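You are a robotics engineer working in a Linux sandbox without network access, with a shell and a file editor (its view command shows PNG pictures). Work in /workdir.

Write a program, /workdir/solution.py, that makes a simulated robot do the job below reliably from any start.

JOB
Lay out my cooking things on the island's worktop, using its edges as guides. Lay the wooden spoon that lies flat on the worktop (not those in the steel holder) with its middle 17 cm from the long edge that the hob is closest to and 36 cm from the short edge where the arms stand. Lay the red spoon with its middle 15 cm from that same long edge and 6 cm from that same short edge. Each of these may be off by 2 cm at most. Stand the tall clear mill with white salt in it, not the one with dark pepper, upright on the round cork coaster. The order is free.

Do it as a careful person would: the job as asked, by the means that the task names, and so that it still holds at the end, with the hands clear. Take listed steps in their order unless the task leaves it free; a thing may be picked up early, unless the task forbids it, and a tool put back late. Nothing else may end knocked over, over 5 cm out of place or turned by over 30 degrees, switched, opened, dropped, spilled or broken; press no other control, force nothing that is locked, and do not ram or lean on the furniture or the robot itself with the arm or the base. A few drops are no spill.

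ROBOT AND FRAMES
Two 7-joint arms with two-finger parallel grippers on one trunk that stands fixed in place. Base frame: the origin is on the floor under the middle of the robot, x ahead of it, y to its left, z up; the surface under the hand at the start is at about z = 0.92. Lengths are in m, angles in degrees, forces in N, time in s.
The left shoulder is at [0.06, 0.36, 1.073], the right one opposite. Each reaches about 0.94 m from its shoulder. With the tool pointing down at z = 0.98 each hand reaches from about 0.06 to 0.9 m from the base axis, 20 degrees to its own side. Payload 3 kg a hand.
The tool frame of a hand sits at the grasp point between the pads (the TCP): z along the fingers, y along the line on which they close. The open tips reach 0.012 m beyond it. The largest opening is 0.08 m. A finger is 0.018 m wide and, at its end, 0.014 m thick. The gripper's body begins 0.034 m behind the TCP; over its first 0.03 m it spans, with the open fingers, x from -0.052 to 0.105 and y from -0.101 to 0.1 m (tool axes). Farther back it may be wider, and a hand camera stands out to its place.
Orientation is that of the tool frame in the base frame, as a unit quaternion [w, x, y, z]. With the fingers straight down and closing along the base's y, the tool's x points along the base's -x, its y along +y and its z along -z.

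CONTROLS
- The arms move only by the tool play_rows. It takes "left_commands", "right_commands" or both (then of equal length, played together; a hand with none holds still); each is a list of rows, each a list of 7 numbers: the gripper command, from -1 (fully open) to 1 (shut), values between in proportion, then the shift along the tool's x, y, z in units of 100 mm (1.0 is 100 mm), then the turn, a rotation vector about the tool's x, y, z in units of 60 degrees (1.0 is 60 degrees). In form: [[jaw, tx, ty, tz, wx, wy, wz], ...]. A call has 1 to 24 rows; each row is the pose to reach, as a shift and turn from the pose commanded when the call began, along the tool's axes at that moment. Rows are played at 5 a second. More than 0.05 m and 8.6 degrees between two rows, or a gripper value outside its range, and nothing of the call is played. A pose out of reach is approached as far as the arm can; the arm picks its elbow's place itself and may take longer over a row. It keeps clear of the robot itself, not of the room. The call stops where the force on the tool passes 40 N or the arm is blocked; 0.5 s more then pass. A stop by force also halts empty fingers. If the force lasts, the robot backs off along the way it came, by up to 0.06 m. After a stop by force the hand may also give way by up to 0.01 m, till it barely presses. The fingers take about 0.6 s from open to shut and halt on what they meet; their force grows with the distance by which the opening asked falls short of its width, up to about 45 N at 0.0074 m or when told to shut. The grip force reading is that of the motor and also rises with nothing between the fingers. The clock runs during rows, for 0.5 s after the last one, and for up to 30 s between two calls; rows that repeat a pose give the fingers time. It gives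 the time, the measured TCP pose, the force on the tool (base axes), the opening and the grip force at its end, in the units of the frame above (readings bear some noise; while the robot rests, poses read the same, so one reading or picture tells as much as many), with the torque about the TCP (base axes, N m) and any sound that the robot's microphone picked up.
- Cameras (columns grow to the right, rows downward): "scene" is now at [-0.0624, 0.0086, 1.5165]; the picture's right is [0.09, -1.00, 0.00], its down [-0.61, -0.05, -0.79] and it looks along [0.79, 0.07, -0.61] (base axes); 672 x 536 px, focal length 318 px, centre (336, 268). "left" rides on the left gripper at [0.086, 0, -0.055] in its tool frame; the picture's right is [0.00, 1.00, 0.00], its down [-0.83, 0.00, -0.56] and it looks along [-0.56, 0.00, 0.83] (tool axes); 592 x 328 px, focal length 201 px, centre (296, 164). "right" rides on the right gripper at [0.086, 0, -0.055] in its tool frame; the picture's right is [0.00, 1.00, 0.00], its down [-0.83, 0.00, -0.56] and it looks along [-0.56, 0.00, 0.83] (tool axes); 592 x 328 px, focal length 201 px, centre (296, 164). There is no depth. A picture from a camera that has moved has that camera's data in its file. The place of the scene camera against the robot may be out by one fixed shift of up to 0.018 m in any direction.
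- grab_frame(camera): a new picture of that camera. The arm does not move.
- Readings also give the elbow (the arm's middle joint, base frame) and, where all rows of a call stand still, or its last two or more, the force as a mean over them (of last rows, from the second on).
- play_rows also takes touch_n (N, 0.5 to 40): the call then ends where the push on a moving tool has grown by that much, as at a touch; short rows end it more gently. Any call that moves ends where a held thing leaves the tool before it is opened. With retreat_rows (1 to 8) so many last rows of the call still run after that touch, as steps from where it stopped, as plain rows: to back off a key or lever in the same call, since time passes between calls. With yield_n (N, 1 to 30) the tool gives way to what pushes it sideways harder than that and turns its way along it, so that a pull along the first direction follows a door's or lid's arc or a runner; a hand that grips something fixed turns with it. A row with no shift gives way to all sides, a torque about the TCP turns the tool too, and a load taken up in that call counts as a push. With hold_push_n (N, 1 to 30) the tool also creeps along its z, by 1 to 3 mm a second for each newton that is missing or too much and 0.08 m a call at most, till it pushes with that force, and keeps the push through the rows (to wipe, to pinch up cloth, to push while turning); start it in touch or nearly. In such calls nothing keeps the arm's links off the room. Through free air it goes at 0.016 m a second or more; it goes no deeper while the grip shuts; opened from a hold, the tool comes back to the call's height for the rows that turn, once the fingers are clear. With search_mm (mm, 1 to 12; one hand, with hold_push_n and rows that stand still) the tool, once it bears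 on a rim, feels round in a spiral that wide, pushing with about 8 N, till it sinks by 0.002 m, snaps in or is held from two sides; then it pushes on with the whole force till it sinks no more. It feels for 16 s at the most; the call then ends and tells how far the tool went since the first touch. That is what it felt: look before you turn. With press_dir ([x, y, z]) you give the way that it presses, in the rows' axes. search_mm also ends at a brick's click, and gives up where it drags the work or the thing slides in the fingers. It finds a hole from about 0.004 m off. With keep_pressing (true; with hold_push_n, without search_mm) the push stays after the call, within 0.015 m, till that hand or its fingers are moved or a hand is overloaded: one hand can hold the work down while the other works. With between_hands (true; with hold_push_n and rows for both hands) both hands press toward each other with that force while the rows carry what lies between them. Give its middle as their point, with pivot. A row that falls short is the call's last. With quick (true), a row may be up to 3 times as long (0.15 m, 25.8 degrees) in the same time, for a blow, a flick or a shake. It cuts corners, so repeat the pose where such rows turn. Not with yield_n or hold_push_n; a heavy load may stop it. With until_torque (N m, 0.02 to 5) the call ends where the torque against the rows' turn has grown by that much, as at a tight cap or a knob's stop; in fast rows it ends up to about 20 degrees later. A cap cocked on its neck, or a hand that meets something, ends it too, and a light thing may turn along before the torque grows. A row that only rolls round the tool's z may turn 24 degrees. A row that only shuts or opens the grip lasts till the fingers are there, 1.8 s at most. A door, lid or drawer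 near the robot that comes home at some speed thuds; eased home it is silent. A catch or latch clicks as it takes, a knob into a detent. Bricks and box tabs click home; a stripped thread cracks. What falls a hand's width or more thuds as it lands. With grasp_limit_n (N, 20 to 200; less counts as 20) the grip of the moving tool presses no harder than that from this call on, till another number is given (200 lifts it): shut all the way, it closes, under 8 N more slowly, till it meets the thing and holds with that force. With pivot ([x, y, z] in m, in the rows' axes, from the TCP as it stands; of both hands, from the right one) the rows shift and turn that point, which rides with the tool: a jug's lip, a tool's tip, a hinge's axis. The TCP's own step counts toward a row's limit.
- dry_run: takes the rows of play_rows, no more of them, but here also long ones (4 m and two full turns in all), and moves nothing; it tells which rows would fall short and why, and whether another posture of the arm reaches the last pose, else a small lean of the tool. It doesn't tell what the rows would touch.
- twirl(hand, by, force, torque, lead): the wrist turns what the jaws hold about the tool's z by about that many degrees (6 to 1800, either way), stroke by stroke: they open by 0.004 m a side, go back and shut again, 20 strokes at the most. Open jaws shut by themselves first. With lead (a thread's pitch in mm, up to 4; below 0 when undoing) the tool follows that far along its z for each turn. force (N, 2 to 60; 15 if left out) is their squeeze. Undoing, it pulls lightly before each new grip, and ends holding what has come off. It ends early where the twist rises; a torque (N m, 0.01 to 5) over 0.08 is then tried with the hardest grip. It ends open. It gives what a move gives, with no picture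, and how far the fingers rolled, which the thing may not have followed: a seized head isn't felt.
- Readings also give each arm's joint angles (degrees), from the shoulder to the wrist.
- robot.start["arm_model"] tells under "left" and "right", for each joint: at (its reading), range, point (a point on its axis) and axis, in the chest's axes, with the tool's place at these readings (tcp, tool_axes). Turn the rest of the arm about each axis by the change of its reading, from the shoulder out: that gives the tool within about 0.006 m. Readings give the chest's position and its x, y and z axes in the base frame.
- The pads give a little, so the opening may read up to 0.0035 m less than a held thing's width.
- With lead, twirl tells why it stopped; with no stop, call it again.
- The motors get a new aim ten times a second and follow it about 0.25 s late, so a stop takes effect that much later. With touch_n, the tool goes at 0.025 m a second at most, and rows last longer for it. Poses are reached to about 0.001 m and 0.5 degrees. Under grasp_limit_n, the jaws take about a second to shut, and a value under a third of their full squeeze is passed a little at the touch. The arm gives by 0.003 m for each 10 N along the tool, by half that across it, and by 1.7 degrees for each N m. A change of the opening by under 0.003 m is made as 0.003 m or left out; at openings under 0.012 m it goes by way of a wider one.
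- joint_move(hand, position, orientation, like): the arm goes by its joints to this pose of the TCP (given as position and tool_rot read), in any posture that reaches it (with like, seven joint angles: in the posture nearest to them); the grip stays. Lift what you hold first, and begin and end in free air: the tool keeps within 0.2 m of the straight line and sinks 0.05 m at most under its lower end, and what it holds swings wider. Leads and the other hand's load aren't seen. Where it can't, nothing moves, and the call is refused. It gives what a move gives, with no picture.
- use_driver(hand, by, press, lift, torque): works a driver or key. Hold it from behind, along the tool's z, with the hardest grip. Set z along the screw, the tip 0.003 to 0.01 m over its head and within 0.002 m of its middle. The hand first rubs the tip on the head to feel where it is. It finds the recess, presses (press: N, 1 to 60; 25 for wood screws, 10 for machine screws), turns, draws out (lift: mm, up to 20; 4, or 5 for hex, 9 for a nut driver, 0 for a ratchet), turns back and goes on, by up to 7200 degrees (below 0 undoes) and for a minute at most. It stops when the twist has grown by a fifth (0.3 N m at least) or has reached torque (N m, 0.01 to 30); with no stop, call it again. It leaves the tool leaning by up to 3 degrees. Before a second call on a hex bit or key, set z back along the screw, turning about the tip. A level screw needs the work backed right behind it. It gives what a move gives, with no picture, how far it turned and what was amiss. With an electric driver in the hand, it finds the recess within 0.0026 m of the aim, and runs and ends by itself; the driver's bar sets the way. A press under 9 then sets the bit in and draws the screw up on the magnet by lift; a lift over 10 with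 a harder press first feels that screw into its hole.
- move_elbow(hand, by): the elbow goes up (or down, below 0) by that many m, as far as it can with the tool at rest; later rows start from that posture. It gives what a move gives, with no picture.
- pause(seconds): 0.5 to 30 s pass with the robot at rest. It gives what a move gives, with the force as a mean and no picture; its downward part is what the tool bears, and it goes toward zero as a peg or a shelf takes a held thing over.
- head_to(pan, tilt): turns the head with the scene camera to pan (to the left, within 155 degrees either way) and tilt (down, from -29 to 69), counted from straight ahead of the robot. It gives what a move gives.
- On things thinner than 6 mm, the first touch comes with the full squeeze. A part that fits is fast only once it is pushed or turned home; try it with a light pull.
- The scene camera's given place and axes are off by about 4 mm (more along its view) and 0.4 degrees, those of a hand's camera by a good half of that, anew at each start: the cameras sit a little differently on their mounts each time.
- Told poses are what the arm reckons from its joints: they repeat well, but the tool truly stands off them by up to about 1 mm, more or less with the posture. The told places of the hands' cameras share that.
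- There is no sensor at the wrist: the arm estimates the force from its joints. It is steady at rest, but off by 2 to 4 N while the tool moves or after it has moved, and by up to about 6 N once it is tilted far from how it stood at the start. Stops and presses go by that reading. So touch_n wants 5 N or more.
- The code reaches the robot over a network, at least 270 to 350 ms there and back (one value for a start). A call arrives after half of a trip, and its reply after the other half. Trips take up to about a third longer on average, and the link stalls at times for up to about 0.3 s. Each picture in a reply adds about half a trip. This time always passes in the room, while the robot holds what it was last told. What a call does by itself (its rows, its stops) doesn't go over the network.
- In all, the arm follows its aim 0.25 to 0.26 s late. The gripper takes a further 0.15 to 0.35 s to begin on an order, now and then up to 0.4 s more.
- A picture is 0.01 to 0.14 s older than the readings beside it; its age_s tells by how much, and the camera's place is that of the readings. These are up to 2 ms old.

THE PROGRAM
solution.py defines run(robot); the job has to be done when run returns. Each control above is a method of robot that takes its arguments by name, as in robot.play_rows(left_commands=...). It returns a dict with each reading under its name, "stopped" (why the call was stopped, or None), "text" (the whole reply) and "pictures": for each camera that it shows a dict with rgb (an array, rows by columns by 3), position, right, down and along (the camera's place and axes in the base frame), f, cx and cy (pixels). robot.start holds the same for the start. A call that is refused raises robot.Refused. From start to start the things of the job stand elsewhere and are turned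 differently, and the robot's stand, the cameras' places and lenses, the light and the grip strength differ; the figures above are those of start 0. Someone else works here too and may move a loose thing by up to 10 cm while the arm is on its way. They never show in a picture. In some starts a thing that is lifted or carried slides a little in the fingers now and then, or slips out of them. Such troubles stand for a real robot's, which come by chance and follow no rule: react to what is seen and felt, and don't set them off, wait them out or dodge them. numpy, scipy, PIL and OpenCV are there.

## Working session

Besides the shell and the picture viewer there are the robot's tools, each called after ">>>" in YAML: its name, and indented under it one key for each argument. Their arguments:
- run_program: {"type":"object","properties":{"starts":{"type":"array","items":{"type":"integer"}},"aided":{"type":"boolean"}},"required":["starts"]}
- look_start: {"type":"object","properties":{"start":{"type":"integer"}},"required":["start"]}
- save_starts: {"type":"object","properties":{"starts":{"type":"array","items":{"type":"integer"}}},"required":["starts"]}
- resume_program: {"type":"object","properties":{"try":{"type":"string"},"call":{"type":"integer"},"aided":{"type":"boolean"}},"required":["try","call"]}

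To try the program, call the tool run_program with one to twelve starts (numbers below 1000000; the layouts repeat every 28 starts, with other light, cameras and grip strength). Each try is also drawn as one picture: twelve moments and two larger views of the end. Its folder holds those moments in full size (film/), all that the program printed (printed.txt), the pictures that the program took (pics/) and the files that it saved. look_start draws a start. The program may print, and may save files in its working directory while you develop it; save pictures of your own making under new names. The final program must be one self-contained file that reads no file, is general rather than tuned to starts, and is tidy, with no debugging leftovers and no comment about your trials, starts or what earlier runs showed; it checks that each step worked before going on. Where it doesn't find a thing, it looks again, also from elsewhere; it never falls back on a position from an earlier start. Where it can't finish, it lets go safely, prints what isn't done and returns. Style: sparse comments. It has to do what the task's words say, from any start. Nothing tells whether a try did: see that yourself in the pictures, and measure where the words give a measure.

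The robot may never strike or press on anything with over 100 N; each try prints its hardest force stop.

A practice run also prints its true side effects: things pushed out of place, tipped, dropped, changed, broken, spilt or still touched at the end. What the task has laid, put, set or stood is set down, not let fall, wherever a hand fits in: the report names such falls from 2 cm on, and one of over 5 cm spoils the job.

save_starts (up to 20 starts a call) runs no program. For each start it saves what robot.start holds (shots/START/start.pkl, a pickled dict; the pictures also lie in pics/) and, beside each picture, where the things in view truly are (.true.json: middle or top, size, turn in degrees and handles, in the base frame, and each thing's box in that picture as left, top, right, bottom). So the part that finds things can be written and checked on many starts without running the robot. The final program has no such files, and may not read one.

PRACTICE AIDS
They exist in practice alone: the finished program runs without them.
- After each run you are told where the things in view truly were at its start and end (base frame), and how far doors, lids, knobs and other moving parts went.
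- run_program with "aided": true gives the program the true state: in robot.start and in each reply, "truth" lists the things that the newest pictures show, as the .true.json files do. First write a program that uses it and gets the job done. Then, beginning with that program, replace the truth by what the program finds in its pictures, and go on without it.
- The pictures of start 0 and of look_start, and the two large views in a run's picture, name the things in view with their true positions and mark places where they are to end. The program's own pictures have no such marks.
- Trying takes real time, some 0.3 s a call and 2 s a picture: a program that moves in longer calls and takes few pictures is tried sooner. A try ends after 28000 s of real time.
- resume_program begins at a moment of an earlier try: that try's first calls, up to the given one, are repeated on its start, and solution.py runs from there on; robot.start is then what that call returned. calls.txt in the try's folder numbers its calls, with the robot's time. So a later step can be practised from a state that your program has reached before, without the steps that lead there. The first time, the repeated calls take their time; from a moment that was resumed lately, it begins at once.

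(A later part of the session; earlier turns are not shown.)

```bash
cd /workdir; cat src/e_look.py src/f_spoons.py
```

```text
# ---------------------------------------------------------------- looking round

class Scout:
    """Takes the pictures and keeps the world up to date."""

    def __init__(self, rig):
        self.rig, self.world = rig, rig.world
        self.head_error = np.zeros(3)
        self.mill_views = []

    def look(self, camera):
        view = self.rig.picture(camera)
        if camera == "scene":
            view.eye += self.head_error
        if self.world.holder is not None:
            view.hide_post(self.world.holder, HOLDER_R + 0.004, 0, HOLDER_H)
        return view

    def arms_aside(self):
        left, right = self.rig.left, self.rig.right
        down = frame(-UP, np.array([-1.0, 0, 0]))
        for goals in (((0.36, 0.42, 1.2), (0.36, right.pose[0][1], 1.2)), ((0.32, 0.62, 1.2), (0.30, -0.66, 1.18))):
            count = 1 + int(max(np.linalg.norm(g - arm.pose[0]) for g, arm in zip(goals, (left, right))) / 0.04)
            rows = {arm.side + "_commands": arm.rows(zip(*blend(arm.pose, (np.array(g), down), count)))
                    for g, arm in zip(goals, (left, right))}
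            if self.rig.call("play_rows", **rows)["stopped"]:
                raise Trouble("the arms were stopped on their way aside")

    def beside_holder(self, arm, turn=0.0):
        """Bring a hand's camera to its own side of the holder."""
        holder = self.world.holder
        offset = np.array([-0.02, 0.42] if arm.side == "left" else [-0.13, -0.42])
        offset = rotation([0, 0, turn])[:2, :2] @ offset
        target = at_height(holder + [0.1, 0], TOP + 0.15)
        arm.go(*(camera_pose(at_height(holder + offset + [d, 0], TOP + 0.44), target, UP) for d in (0, -0.06)))

    def survey(self):
        """Find what stands on the worktop: the hob, the holder with its utensils, and the mill."""
        world = self.world
        self.arms_aside()
        for pan, tilt in ((-5, 36), (-20, 30), (10, 42)):
            self.rig.call("head_to", pan=pan, tilt=tilt)
            front = self.look("scene")
            rough, score = find_post([front], holder_score, (0.45, -0.7), (1.1, 0.3))
            hob = find_hob(front)
            if score[0] > 0.45 and hob is not None:
                break
        else:
            raise Trouble("the hob and the utensil holder cannot be made out")
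        world.hob, world.holder, world.utensils = hob, rough, Utensils(rough)
        sides = []
        for arm, turn in ((self.rig.right, 0.0), (self.rig.left, 0.0), (self.rig.left, 0.9)):
            self.beside_holder(arm, turn)
            sides.append(arm.look())
        world.holder, _ = find_post(sides, holder_score, rough - 0.07, rough + 0.07)
        error, sight = at_height(world.holder - rough, 0), unit(at_height(rough, TOP + HOLDER_H) - front.eye)
        self.head_error = error - sight * (sight @ error)
        front.eye += self.head_error
        low, high = find_hob(front) or hob
        world.hob, world.utensils = (low - [0.015, 0], high), Utensils(world.holder)
        views = [front] + sides
        for view in views:
            view.hide_post(world.holder, HOLDER_R + 0.004, 0, HOLDER_H)
        self.spot_mill(views)
        for view, tolerance in zip(views, (0.012, 0.008, 0.008, 0.008)):
            view = copy.deepcopy(view)
            if world.mill is not None:
                view.hide_post(world.mill, MILL_R + 0.01, 0, MILL_H)
            carve(world.utensils, view, tolerance)
        world.utensils.keep_rods()

    def spot_mill(self, views):
        """Take the mill to stand where at least two of the views agree."""
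        place, scores = find_post(views, salt_score, (0.28, -0.85), (1.15, 0.15))
        if np.sort(scores)[-2] < 0.35:
            return False
        self.world.mill, self.mill_views = place, [v for v, score in zip(views, scores) if score > 0.35]
        return True

    def find_mill(self):
        views = [self.look("scene")]
        for turn in (0.0, 0.45):
            for arm in (self.rig.right, self.rig.left):
                self.beside_holder(arm, turn * arm.model.sign)
                views.append(self.look(arm.side))
                if self.spot_mill(views):
                    return
        raise Trouble("the salt mill is not to be seen standing")

    def mill_in_place(self):
        """Check from the right hand that the mill is still there, and sharpen its place."""
        world, view = self.world, self.look("right")
        place, score = find_post([view], salt_score, world.mill - 0.13, world.mill + 0.13)
        if score[0] < 0.3 or np.linalg.norm(place - world.mill) > 0.015:
            if score[0] > 0.45:
                world.mill = place
            self.mill_views = []
            return False
        self.mill_views = self.mill_views[-3:] + [view]
        world.mill, _ = find_post(self.mill_views + [view], salt_score, place - 0.015, place + 0.015)
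        return True

    def flat_things(self):
        """From above, find the worktop's edges, the spoons and the coaster."""
        world = self.world
        if world.corner is None:
            world.corner, world.inward = find_edges(self.look("scene")) or (None, None)
        if world.corner is None:
            world.corner, world.inward = np.array([world.hob[0][0] - 0.4, world.hob[1][1] + 0.1]), np.array([[0, -1.0], [1.0, 0]])
        found = {}
        for from_long, from_short in ((0.24, 0.08), (0.32, 0.14), (0.4, 0.2)):
            target = at_height(world.by_edges(from_long, from_short), TOP)
            self.rig.left.go(*(camera_pose(target + [0.025 + dx, dy, 0.48], target, [1, 0, 0])
                               for dx, dy in ((0, 0), (0.04, 0), (0.04, 0.08), (0.06, 0.16))))
            view = self.look("left")
            edges = find_edges(view)
            if edges is not None and "edges" not in found:
                world.corner, world.inward = found["edges"] = edges
            self.spot_coaster([view])
            for name in SPOONS:
                if found.get(name) is None:
                    found[name] = find_spoon(view, name, world)
            if "edges" in found and all(found[name] is not None for name in SPOONS):
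                break
        world.spoons = {name: found[name] for name in SPOONS if found[name] is not None}
        if "edges" not in found:
            raise Trouble("the worktop's edges cannot be made out")

    def spot_coaster(self, views):
        """Take the coaster's place from the first view that shows it, where it was or elsewhere."""
        world = self.world
        for view in views:
            place = None if world.coaster is None else fit_coaster(view, world.coaster)
            place = find_coaster(view, world) if place is None else place
            if place is not None:
                world.coaster = place
                return True
        return False

    def watch_coaster(self):
        """Post the left camera where it sees the coaster and what is brought to it."""
        world = self.world
        for from_short in (0.15, 0.35):
            target = at_height(world.by_edges(0.65, from_short) if world.coaster is None else world.coaster, TOP + 0.09)
            self.rig.left.go(*(camera_pose(target + offset, target, UP)
                               for offset in ([0.03, 0.35, 0.26], [0.1, 0.35, 0.28], [-0.06, 0.4, 0.3])))
            if self.spot_coaster([self.look("left")]) or self.spot_coaster([self.look("scene")]):
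                return
            world.coaster = None
        raise Trouble("the coaster is not to be seen")


# ---------------------------------------------------------------- the spoons

SPOON_OPENING, SPOON_TOLERANCE = 0.032, 0.008


def spoon_points(name, place):
    """Points along a spoon, handle first, and half its width at each."""
    reach = np.linspace(-0.5, 0.5, 24) * (SPOONS[name][0] - 0.02)
    points = place[..., None, :2] + reach[:, None] * heading(place[..., 2])[..., None, :]
    return points, np.where(reach > reach[-1] - 0.075, BOWL_R, 0.008)


def handle_pose(place, offset, lean, flip, depth):
    """The tool pose whose tips pass the handle's axis by depth; lean tips the hand about the spoon."""
    along = at_height(heading(place[..., 2]), 0.0)
    rot = rotation(lean[..., None] * along) @ frame(np.broadcast_to(-UP, along.shape), flip[..., None] * along)
    handle = at_height(place[..., :2], TOP + 0.007) + offset[..., None] * along
    return handle + (depth - TIP)[..., None] * rot[..., 2], rot


def raised(pose, by):
    return pose[0] + by * UP, pose[1]


class Spoons:
    def __init__(self, rig, scout):
        self.arm, self.world, self.scout = rig.left, rig.world, scout

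    def goal(self, name, from_long=None, from_short=None):
        """The place asked for, or another one, lying along the short edge."""
        middle = self.world.by_edges(from_long or SPOONS[name][1], from_short or SPOONS[name][2])
        x, y = self.world.inward[1]
        along = np.arctan2(x, -y)
        now = self.world.spoons[name][2]
        return np.array([*middle, now + (along - now + np.pi / 2) % np.pi - np.pi / 2])

    def miss(self, name):
        if name not in self.world.spoons:
            return np.inf
        return np.linalg.norm(self.world.spoons[name][:2] - self.goal(name)[:2])

    def room(self, name, points):
        """From points on the worktop to the flat things other than this spoon."""
        room = np.full(points.shape[:-1], 1.0)
        if self.world.coaster is not None:
            room = np.linalg.norm(points - self.world.coaster, axis=-1) - COASTER_R
        for other, place in self.world.spoons.items():
            if other != name:
                centres, widths = spoon_points(other, place)
                room = np.minimum(room, (np.linalg.norm(points[..., None, :] - centres, axis=-1) - widths).min(-1))
        return room

    def is_free(self, name, place):
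        points, widths = spoon_points(name, place)
        return (self.room(name, points) - widths).min() > 0.012 and self.room(name, place[:2]) > 0.05

    def next_move(self, names):
        """A spoon whose place is free, or else one to put aside first."""
        for name in names:
            if self.is_free(name, self.goal(name)):
                return name, self.goal(name)
        for name in names + [other for other in self.world.spoons if other not in names]:
            for from_short in (0.21, 0.17, 0.25):
                aside = self.goal(name, 0.22, from_short)
                if self.is_free(name, aside) and np.linalg.norm(aside[:2] - self.world.spoons[name][:2]) > 0.05:
                    return name, aside
        raise Trouble("no free place for a spoon")

    def plan(self, name, goal):
        """Choose where to take the handle, how to lean the hand, the way to carry, and the arm's posture."""
        arm, world, start = self.arm, self.world, self.world.spoons[name]
        leans = np.radians([0, 5, 9, 14]) * (-1 if np.sin(start[2]) > 0 else 1)
        ways = np.array(list(itertools.product((0.02, 0.045, -0.01, -0.04), leans, leans, (1, -1), (0, 1))))
        offset, lean_from, lean_to, flip, detour = ways.T
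        depth = 0.0058 - (SPOON_OPENING / 2 + 0.006) * np.abs(np.sin(lean_from))
        via = (start + goal) / 2
        via = np.where(detour[:, None] > 0, [*world.by_edges(0.25, 0.2), via[2]], via)
        places = [np.broadcast_to(place, via.shape) for place in (start, via, goal)]
        take, middle, put = (handle_pose(place, offset, lean, flip, depth)
                             for place, lean in zip(places, (lean_from, lean_to, lean_to)))
        keys = [raised(take, 0.09), take, raised(take, 0.03), raised(middle, 0.03), raised(put, 0.03), put]
        cost = 15 * np.abs(offset - 0.02) + 8 * np.abs(lean_from) + 3 * np.abs(lean_to) + 0.5 * detour + 0.5 * (flip < 0)
        for position, rot in (take, put):
            fingers = position[:, None, :2] + np.array([[-1], [1]]) * (SPOON_OPENING + FINGER) / 2 * rot[:, None, :2, 1]
            cost += 20 * ramp(self.room(name, fingers).min(-1), 0.018, 0.004)
            body = grid((-0.03, -0.1), (0.031, 0.101), 0.02).reshape(-1, 2)
            body = position[:, None] + at_height(body, -0.034) @ rot.swapaxes(-1, -2)
            cost += 40 * ramp(world.distance(body).min(-1), 0.007, -0.005)
        points, widths = spoon_points(name, np.concatenate([between(a, b, 6)[:, 1:] for a, b in zip(places, places[1:])], 1))
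        cost += 20 * ramp((world.distance(at_height(points, TOP + 0.02)) - widths).min((-1, -2)), 0.012, -0.01)

        pick = np.repeat(np.argsort(cost)[:60], 8)[arm.rig.rng.permutation(480)]
        keys = [(position[pick], rot[pick]) for position, rot in keys]
        q, ok = arm.postures(*keys[0], len(pick))
        postures, miss = arm.model.follow(q, *legs(keys, (2, 1, 4, 4, 1)))
        gap = np.minimum(world.clearance(arm.model, postures, "worktop").min(-1), world.clearance(arm.model, q))
        ok &= (miss < 0.002) & (gap > 0.005)
        if not ok.any():
            raise Trouble(f"no room to take the {name} spoon")
        cost = cost[pick] + 0.3 * tightness(gap) + arm.model.strain(postures).max(-1)
        best = np.argmin(np.where(ok, cost + 0.5 * np.linalg.norm(q - arm.q, axis=-1), np.inf))
        i = pick[best]
        return q[best], via[i], (offset[i], lean_from[i], lean_to[i], flip[i], depth[i])

    def sight(self, name):
        """Look at the spoon from the hand as it stands; gives how far it is from where it was thought to be."""
        place = find_spoon(self.scout.look("left"), name, self.world, 0.45)
        if place is None:
            raise Trouble(f"the {name} spoon is not where it was")
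        old = self.world.spoons[name]
        change = place - old
        change[2] = (change[2] + np.pi) % (2 * np.pi) - np.pi
        along = heading(old[2]) * (change[:2] @ heading(old[2]))
        if np.linalg.norm(along) < 0.012:  # from so near, the ends are seen badly
            change[:2] -= along
        self.world.spoons[name] = old + change
        return np.linalg.norm(change[:2]) + 0.1 * abs(change[2])

    def carry(self, name, goal):
        arm = self.arm
        for _ in range(3):
            q, via, (offset, lean_from, lean_to, flip, depth) = self.plan(name, goal)
            arm.go_to_posture(q[None], np.zeros(1))
            if self.sight(name) > 0.02:
                continue
            arm.jaw = 1 - SPOON_OPENING / 0.04
            arm.move(raised(handle_pose(self.world.spoons[name], offset, lean_from, flip, depth), 0.035), step=0.015)
            if self.sight(name) < 0.02:
                break
            arm.shift(0.06 * UP)
        else:
            raise Trouble(f"the {name} spoon does not stay in its place")

        take = handle_pose(self.world.spoons[name], offset, lean_from, flip, depth)
        arm.move(raised(take, 0.02))
        arm.line(take, step=0.004, touch_n=8)
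        if arm.pose[0][2] > take[0][2] + 0.004:
            raise Trouble(f"the fingers met something over the {name} spoon")
        arm.grip(0.0)
        self.check_hold(name)
        put = handle_pose(goal, offset, lean_to, flip, depth)
        arm.move(raised(take, 0.03), step=0.01)
        self.check_hold(name)
        arm.move(raised(handle_pose(via, offset, lean_to, flip, depth), 0.03), raised(put, 0.03), step=0.02)
        self.check_hold(name)
        put = handle_pose(goal, offset - self.slide(name, goal), lean_to, flip, depth)
        arm.move(raised(put, 0.03), raised(put, 0.015), step=0.01)
        arm.line(raised(put, -0.002), step=0.003, touch_n=7)
        self.let_go()

    def slide(self, name, place):
        """How far toward its bowl the held spoon is seen to hang from where it should."""
        slides = np.arange(-0.06, 0.06, 0.002)
        score, _ = spoon_score(self.scout.look("left"), name, place + at_height(np.outer(slides, heading(place[2])), 0.0), 0.005, 0.03)
        best = score.argmax()
        sure = score[best] > 0.6 and score[best] > score[np.abs(slides) < 0.009].max() + 0.05
        return slides[best] * sure

    def check_hold(self, name):
        if not 0.006 < self.arm.width < 0.02:
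            raise Trouble(f"the {name} spoon is not in the fingers")

    def let_go(self):
        """Set down what may still be held, open and rise."""
        arm = self.arm
        height = arm.pose[0][2] - TOP - TIP
        if height > 0.1:
            return
        if arm.jaw > 0.9 and arm.width > 0.004 and height > 0.008:
            arm.shift(-height * UP, step=0.003, touch_n=7)
        arm.shift(0.001 * UP)
        arm.grip(max(SPOON_OPENING, min(arm.width + 0.015, 0.08)))
        arm.shift(0.09 * UP, step=0.02)
        arm.grip(0.08, rows=1)

    def lay_out(self):
        """Move spoons till both are seen in their places; gives those that are not."""
        for turn in range(10):
            self.scout.flat_things()
            wrong = [name for name in SPOONS if self.miss(name) > SPOON_TOLERANCE * (1 + turn / 18)]
            movable = [name for name in wrong if name in self.world.spoons]
            if not movable or turn == 9:
                return wrong
            try:
                self.carry(*self.next_move(movable))
            except Trouble as trouble:
                print("Trying again:", trouble)
                self.let_go()
```

```bash
cd /workdir; cat src/g_mill.py src/h_run.py; cat dev/debug_tail.py dev/build.sh dev/lg.sh
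```

```text
# ---------------------------------------------------------------- the mill

MILL_LIFT, MILL_AHEAD = 0.02, 0.003
GRIP_HEIGHTS, CAP_HEIGHT = (0.17, 0.295), 0.33
STANDOFFS = (0.17, 0.10, 0.05)


def side_pose(xy, z, yaw, standoff=0.0, pitch=0.0):
    """The hand beside an upright axis, that far short of gripping it."""
    return at_height(xy - (standoff + MILL_AHEAD) * heading(yaw), z), level_frame(yaw) @ rotation([0, pitch, 0])


def yaw_of(rot):
    return np.arctan2(rot[1, 2], rot[0, 2])


class Mill:
    def __init__(self, rig, scout):
        self.arm, self.world, self.scout, self.rng = rig.right, rig.world, scout, rig.rng
        self.hold = None  # how far above its foot the mill is held, and its tilt in the fingers

    def way_keys(self, way, place, z, yaw, pitch):
        """Poses of a carry: away from the mill's place, past the holder, up to the coaster, and back off it."""
        coaster = self.world.coaster
        out, out_heading, out_turn, mid_x, mid_y, mid_turn, end_yaw, end_bend = np.moveaxis(way, -1, 0)
        first = place + out[..., None] * heading(out_heading)
        last = coaster - 0.09 * heading(end_yaw + end_bend)
        spots = (place, first, (first + last) / 2 + np.stack([mid_x, mid_y], -1), last, coaster, coaster - 0.09 * heading(end_yaw))
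        yaws = (yaw, yaw + out_turn, (yaw + out_turn + end_yaw) / 2 + mid_turn, end_yaw, end_yaw, end_yaw)
        return [side_pose(np.broadcast_to(xy, first.shape), z + MILL_LIFT, np.broadcast_to(a, out.shape), pitch=pitch)
                for xy, a in zip(spots, yaws)]

    def best_ways(self, q, place, z, yaw, pitch, count, rounds):
        """For each grip, the cheapest carry found and its cost."""
        model, world = self.arm.model, self.world
        scale = min(1.0, np.linalg.norm(place - world.coaster) / 0.4) ** 2
        spread = np.array([0.05 * scale, 0.6, 0.2, 0.05 * scale, 0.09 * scale, 0.25, 0.3, 0.4])
        best = np.tile([0.09 * scale, -2.0, 0.0, 0.0, -0.08 * scale, 0.0, 1.4, 0.0], (len(q), 1))
        for shrink in 0.6 ** np.arange(rounds):
            ways = best[:, None] + shrink * spread * self.rng.normal(size=(len(q), count, 8))
            ways[:, 0] = best
            positions, rots = legs(self.way_keys(ways, place, z[:, None], yaw[:, None], pitch), (5, 7, 7, 2, 2))
            postures, miss = model.follow(np.repeat(q[:, None], count, 1), positions, rots)
            gap = world.clearance(model, postures, "mill")
            column = at_height(positions[..., :-2, None, :2] + np.zeros((8, 1)), TOP + np.linspace(0.02, MILL_H, 8))
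            room = world.distance(column, with_mill=False).min(-1) - MILL_R
            gap[..., :-2] = np.minimum(gap[..., :-2], 2 * room)
            edge = world.from_edges(positions[..., :-5, :2]).min((-1, -2))
            burden = tightness(gap) + model.strain(postures)
            cost = (burden.max(-1) + 4 * burden.mean(-1) + 1000 * (gap.min(-1) < 0.003)
                    + 5000 * np.maximum(miss - 0.0005, 0) + 100 * np.maximum(0.05 - edge, 0)
                    + 0.5 * np.linalg.norm(np.diff(postures, axis=-2), axis=-1).sum(-1)
                    + 3 * np.linalg.norm(np.diff(positions, axis=-2), axis=-1).sum(-1))
            best = ways[np.arange(len(q)), cost.argmin(-1)]
        return best, cost.min(-1)

    def plan(self):
        """The grip's height and heading, the bend of the way in, and the posture where that begins."""
        arm, model, world, rng, count = self.arm, self.arm.model, self.world, self.rng, 1200
        z, yaw = TOP + rng.uniform(*GRIP_HEIGHTS, count), np.radians(rng.uniform(-15, 115, count))
        q, ok = arm.postures(*side_pose(world.mill, z, yaw), count, 35)
        for spread in (1.0, 0.5, None):
            spare = 0.089 * (q[:, 3] - STRAIGHT_ELBOW) ** 2  # how much farther the arm could stretch
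            cost = (tightness(world.clearance(model, q, "mill")) + model.strain(q)
                    + 12 * np.abs(z - TOP - 0.215) + 6 * ramp(spare, 0.01, 0.0))
            keep = np.flatnonzero(ok)[np.argsort(cost[ok])[:60]]
            if not len(keep):
                raise Trouble("the salt mill is out of reach")
            if spread:
                keep = rng.choice(keep, count)
                z = np.clip(z[keep] + rng.normal(0, 0.015 * spread, count), *np.add(GRIP_HEIGHTS, TOP))
                yaw = yaw[keep] + rng.normal(0, 0.1 * spread, count)
                q, miss = model.solve(q[keep] + rng.normal(0, 0.2 * spread, (count, 7)), *side_pose(world.mill, z, yaw), 12)
                ok = miss < 0.001
        keep, bend = np.repeat(keep, 5), np.tile([0, 0.3, -0.3, 0.6, -0.6], len(keep))
        z, yaw, q, cost = z[keep], yaw[keep], q[keep], cost[keep] + np.abs(bend)
        keys = [side_pose(world.mill, z, yaw)] + self.way_in(z, yaw, bend)[::-1]
        postures, miss = model.follow(q, *legs(keys, (3, 2, 2)))
        gap = np.minimum(world.clearance(model, postures, "mill").min(-1), world.clearance(model, postures[:, -1]))
        cost += tightness(gap) + model.strain(postures).max(-1) + 1000 * (miss > 0.002) + 1000 * (gap < 0.003)
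        keep = np.arange(0, len(cost), 5) + cost.reshape(-1, 5).argmin(-1)
        keep = keep[np.argsort(cost[keep])[:12]]
        cost = cost[keep] + self.best_ways(q[keep], world.mill, z[keep], yaw[keep], 0.0, 16, 3)[1]
        if cost.min() > 900:
            raise Trouble("no room to take the salt mill")
        best = keep[cost.argmin()]
        return z[best], yaw[best], bend[best], postures[best, -1]

    def way_in(self, z, yaw, bend):
        """The places from which the hand looks at the mill as it comes near."""
        near, rot = side_pose(self.world.mill, z, yaw, STANDOFFS[-1])
        return [(near - at_height((d - STANDOFFS[-1]) * heading(yaw + bend), 0.0), rot) for d in STANDOFFS]

    def approach(self):
        """Bring the open hand up to the mill, looking on the way; gives the pose of the grip."""
        arm = self.arm
        for _ in range(3):
            z, yaw, bend, q = self.plan()
            arm.go_to_posture(q[None], np.zeros(1))
            for stage in range(len(STANDOFFS)):
                if stage:
                    arm.move(self.way_in(z, yaw, bend)[stage], step=0.012)
                if not self.scout.mill_in_place():
                    break
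            else:
                return side_pose(self.world.mill, z, yaw)
            self.back_off(0.05 * stage)
            self.scout.find_mill()
        raise Trouble("the salt mill does not stay in its place")

    def back_off(self, distance):
        """Draw the hand back, by the way that has the most room."""
        arm = self.arm
        position, rot = arm.pose
        yaw = yaw_of(rot) + np.array([0, 0.3, -0.3, 0.6, -0.6])
        rots = np.broadcast_to(rot, (5, 3, 3))
        clear = position - at_height(min(distance, 0.05) * heading(yaw[[0] * 5]), 0.0)
        keys = [(np.broadcast_to(position, (5, 3)), rots), (clear, rots),
                (clear - at_height(max(distance - 0.05, 0) * heading(yaw), 0.0), rots)]
        postures, miss = arm.model.follow(np.tile(arm.q, (5, 1)), *legs(keys, (2, 3)))
        cost = tightness(self.world.clearance(arm.model, postures, "mill")).sum(-1) + 1000 * miss
        best = np.argmin(cost + np.abs(yaw - yaw[0]))
        arm.line(*((p[best], rot) for p, _ in keys[1:]), step=0.012)

    def take(self):
        arm = self.arm
        grip = self.approach()
        arm.line((grip[0] - 0.04 * grip[1][:, 2], grip[1]), grip, step=0.008)
        if np.linalg.norm(arm.pose[0] - grip[0]) > 0.006:
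            self.back_off(0.13)
            raise Trouble("the hand did not get to the salt mill")
        self.hold = (arm.pose[0][2] - TOP, 0.0)
        arm.grip(0.0, rows=4)
        self.check_width()
        inward = 0.008 * unit(arm.model.shoulder - grip[0])
        arm.move(raised((arm.pose[0] + inward, grip[1]), MILL_LIFT), step=0.005)

    def check_width(self):
        if not 0.04 < self.arm.width < 0.062:
            raise Trouble("the salt mill is not in the fingers")

    def see_hold(self):
        """See how the mill sits in the fingers; gives its foot and the views."""
        self.check_width()
        position, rot = self.arm.pose
        views = [self.scout.look(camera) for camera in ("left", "scene", "right")]

        def place(x):
            axis = rotation(x[..., 1:2] * rot[:, 1]) @ rot[:, 0]
            return position + (MILL_AHEAD + x[..., 2:3]) * rot[:, 2] + x[..., 3:] * rot[:, 1] - x[..., :1] * axis, axis

        def score(x, rim):
            foot, axis = place(x)
            doubt = 1000 * (x[..., 2:] ** 2).sum(-1) + 0.5 * np.abs(x[..., 1] - self.hold[1])
            return sum(salt_score(view, foot, rim, axis) for view in views) - doubt

        guesses = grid((0, -0.4), (0.05, 0.4), 0.01).reshape(-1, 2) + [self.hold[0], 0]
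        guesses = np.pad(guesses, ((0, 0), (0, 2)))
        fit = guesses[score(guesses, 0.01).argmax()]
        for rim in (0.006, 0.003):
            fit = climb(lambda x: score(x, rim), fit, [0.004, 0.02, 0.003, 0.003])
        if score(fit, 0.006) < 0.6:
            fit = np.array([*self.hold, 0, 0])
        elif abs(fit[0] - self.hold[0]) > 0.006 or abs(fit[1] - self.hold[1]) > 0.05:
            self.hold = (fit[0], fit[1] * (abs(fit[1]) > 0.03))
        return place(fit)[0], views

    def held_at(self, xy, foot_height):
        """The pose in which the held mill is upright with its foot at this place."""
        return side_pose(xy, TOP + foot_height + self.hold[0], yaw_of(self.arm.pose[1]), pitch=-self.hold[1])

    def under_hand(self):
        position, rot = self.arm.pose
        return position[:2] + MILL_AHEAD * heading(yaw_of(rot))

    def stretches(self):
        """A carry from here to just before the coaster, cut into short parts."""
        arm, place = self.arm, self.under_hand()
        z, yaw, pitch = np.array([TOP + self.hold[0]]), np.array([yaw_of(arm.pose[1])]), -self.hold[1]
        ways, cost = self.best_ways(arm.q[None], place, z, yaw, pitch, 80, 5)
        if cost[0] > 900:
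            raise Trouble("no free way to the coaster")
        keys = self.way_keys(ways[0], place, z[0], yaw[0], pitch)[:4]
        counts = [1 + int(np.linalg.norm(b[0] - a[0]) / 0.13) for a, b in zip(keys, keys[1:])]
        return list(zip(*legs(keys, counts)))

    def bring(self):
        """Carry the mill low till it hangs upright over the coaster, looking at both after each stretch."""
        arm, world, way, tries = self.arm, self.world, [], 0
        for _ in range(40):
            hold, coaster = self.hold, world.coaster
            foot, views = self.see_hold()
            for view in views:
                view.hide_post(foot[:2], MILL_R + 0.004, 0.01, MILL_H)
            self.scout.spot_coaster(views[:2])
            off = world.coaster - foot[:2]
            if self.hold[0] > CAP_HEIGHT - 0.008 and np.linalg.norm(off) > 0.13:
                raise Trouble("the salt mill has slid down to its cap")
            if self.hold != hold:
                upright = self.held_at(self.under_hand(), MILL_LIFT)
                arm.move((upright[0], arm.pose[1]), upright, step=0.005, turn=2.0)
                way = []
                continue
            if np.linalg.norm(world.coaster - coaster) > 0.02:
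                way = []
            if not way and np.linalg.norm(off) > 0.12:
                way = self.stretches()
            if way:
                if not arm.line(way[0], step=0.012, turn=2.0, touch_n=7):
                    way.pop(0)
            elif np.linalg.norm(off) < 0.004 + 0.002 * tries:
                return
            else:
                arm.line(self.held_at(self.under_hand() + off, MILL_LIFT), step=0.008, touch_n=7)
                tries += 1
        raise Trouble("the salt mill did not get to the coaster")

    def set_down(self, level):
        """Stand the held mill on what is under it."""
        arm = self.arm
        self.world.mill = self.under_hand()
        down = self.held_at(self.world.mill, level)
        for _ in range(3):
            if not arm.line(raised(down, -0.01), step=0.0015, turn=1.0, touch_n=6) or arm.pose[0][2] < down[0][2] + 0.004:
                break

    def let_go(self):
        if self.hold is not None:
            self.arm.grip(0.08, rows=4)
            self.back_off(0.13)
        self.hold = None

    def stands_on_coaster(self):
        world = self.world
        views = [self.scout.look(camera) for camera in ("left", "scene", "right")]
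        place, scores = find_post(views, salt_score, world.coaster - 0.12, world.coaster + 0.12, COASTER_H)
        if np.sort(scores)[-2] < 0.3:
            return False
        world.mill = place
        for view in views:
            view.hide_post(place, MILL_R + 0.004, 0, MILL_H)
        return self.scout.spot_coaster(views) and np.linalg.norm(place - world.coaster) < 0.014

    def put_on_coaster(self):
        arm, world, scout = self.arm, self.world, self.scout
        for attempt in range(5):
            try:
                if attempt or world.mill is None:
                    scout.find_mill()
                scout.watch_coaster()
                self.take()
                self.bring()
                self.set_down(COASTER_H)
                self.let_go()
                if self.stands_on_coaster():
                    return True
            except Trouble as trouble:
                print("Trying again:", trouble)
                if self.hold is not None and arm.width > 0.04:
                    arm.line(self.held_at(self.under_hand(), MILL_LIFT / 2), step=0.005, turn=2.0, touch_n=8)
                    self.set_down(0.0)
                self.let_go()
        return False


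# ---------------------------------------------------------------- the job

def run(robot):
    rig = Rig(robot, World())
    scout = Scout(rig)
    spoons, mill = Spoons(rig, scout), Mill(rig, scout)
    undone = [f"the {name} spoon" for name in SPOONS] + ["the salt mill"]
    try:
        scout.survey()
        spoons.lay_out()
        mill_done = mill.put_on_coaster()
        undone = [f"the {name} spoon" for name in spoons.lay_out()] + ["the salt mill"] * (not mill_done)
    except (Trouble, robot.Refused) as trouble:
        print("Stopped:", trouble)
    print("Not done: " + ", ".join(undone) if undone else "Done.")


import time as _time, pickle as _pickle
np.set_printoptions(precision=3, suppress=True, linewidth=200)
_log = open('dbg.txt', 'w')
def _short(v):
    if isinstance(v, np.ndarray): return np.round(v, 4).tolist() if v.size < 12 else f'arr{v.shape}'
    if isinstance(v, (float, np.floating)): return round(float(v), 4)
    if isinstance(v, (tuple, list)): return [_short(x) for x in v][:8]
    if isinstance(v, (str, int, bool, np.bool_)) or v is None: return v
    return type(v).__name__
def _wrap(owner, name):
    f = owner[name] if isinstance(owner, dict) else getattr(owner, name)
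    def g(*a, **k):
        t = _time.process_time()
        try: r = f(*a, **k)
        except Exception as e:
            print('  !', name, repr(e), file=_log, flush=True); raise
        print(' ', name, [_short(x) for x in a if isinstance(x, (str, float))], '->', _short(r), _short(a[0].hold) if name == 'see_hold' else _short(a[0].world.coaster) if name == 'spot_coaster' else '', '%.1fs' % (_time.process_time() - t), file=_log, flush=True)
        return r
    if isinstance(owner, dict): owner[name] = g
    else: setattr(owner, name, g)
for _n in ('find_post', 'find_spoon', 'find_coaster', 'find_edges', 'find_hob'): _wrap(globals(), _n)
for _c, _ns in ((Spoons, ('plan', 'sight', 'next_move', 'miss', 'slide')), (Mill, ('plan', 'best_ways', 'see_hold', 'stands_on_coaster')), (Scout, ('mill_in_place', 'spot_coaster'))):
    for _n in _ns: _wrap(_c, _n)
_call = Rig.call
_count = [0]
def _logged(self, name, **k):
    r = _call(self, name, **k); _count[0] += 1
    side = 'left' if 'left_commands' in k or k.get('hand') == 'left' else 'right'
    if name == 'grab_frame':
        tr = [(t['name'][:8], t['centre'], t.get('tilt')) for t in r.get('truth') or [] if t['name'] in ('salt mill', 'cork coaster', 'silicone spoon') or t['name'] == 'wooden spoon' and t['centre'][2] < 1.02]
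        print(_count[0], 'pic', k['camera'], tr, file=_log, flush=True)
        _pickle.dump(dict(pic=r['pictures'][k['camera']], cam=k['camera'], truth=r.get('truth'), now={a: b for a, b in self.now.items() if a not in ('pictures', 'truth', 'text')}), open('v%03d.pkl' % _count[0], 'wb'))
    else:
        print(_count[0], name, side, 't', r.get('t'), r[side + '_position'], 'w', r[side + '_grip_width'], 'F', r[side + '_force'], 'q', np.round(r[side + '_joint angles']).astype(int).tolist(), r['stopped'] or '', file=_log, flush=True)
        if 'short' in r['text']: print('   TEXT', [l for l in r['text'].splitlines() if 'short' in l], file=_log, flush=True)
    return r
Rig.call = _logged
_run = run
def run(robot):
    _pickle.dump(dict(robot.start), open('start.pkl', 'wb'))
    _run(robot)
#!/bin/bash
cd /workdir; cat src/[a-h]_*.py > solution.py
if [ "$1" = dbg ]; then cat dev/debug_tail.py >> solution.py; fi
python3 -m py_compile solution.py
#!/bin/bash
# lg.sh run from to
sed -E "s/\('wooden s'/(W/; s/\('silicone'/(R/; s/\('salt mil'/(M/; s/\('cork coa'/(C/; s/play_rows/pr/; s/joint_move/jm/; s/ [0-9.]+s$//; s/([0-9]\.[0-9]{4})[0-9]+/\1/g" /workdir/runs/$1/dbg.txt | awk -v a=$2 -v b=$3 '/^[0-9]/{n=$1} n>=a && n<=b' | cut -c1-${4:-190}
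```

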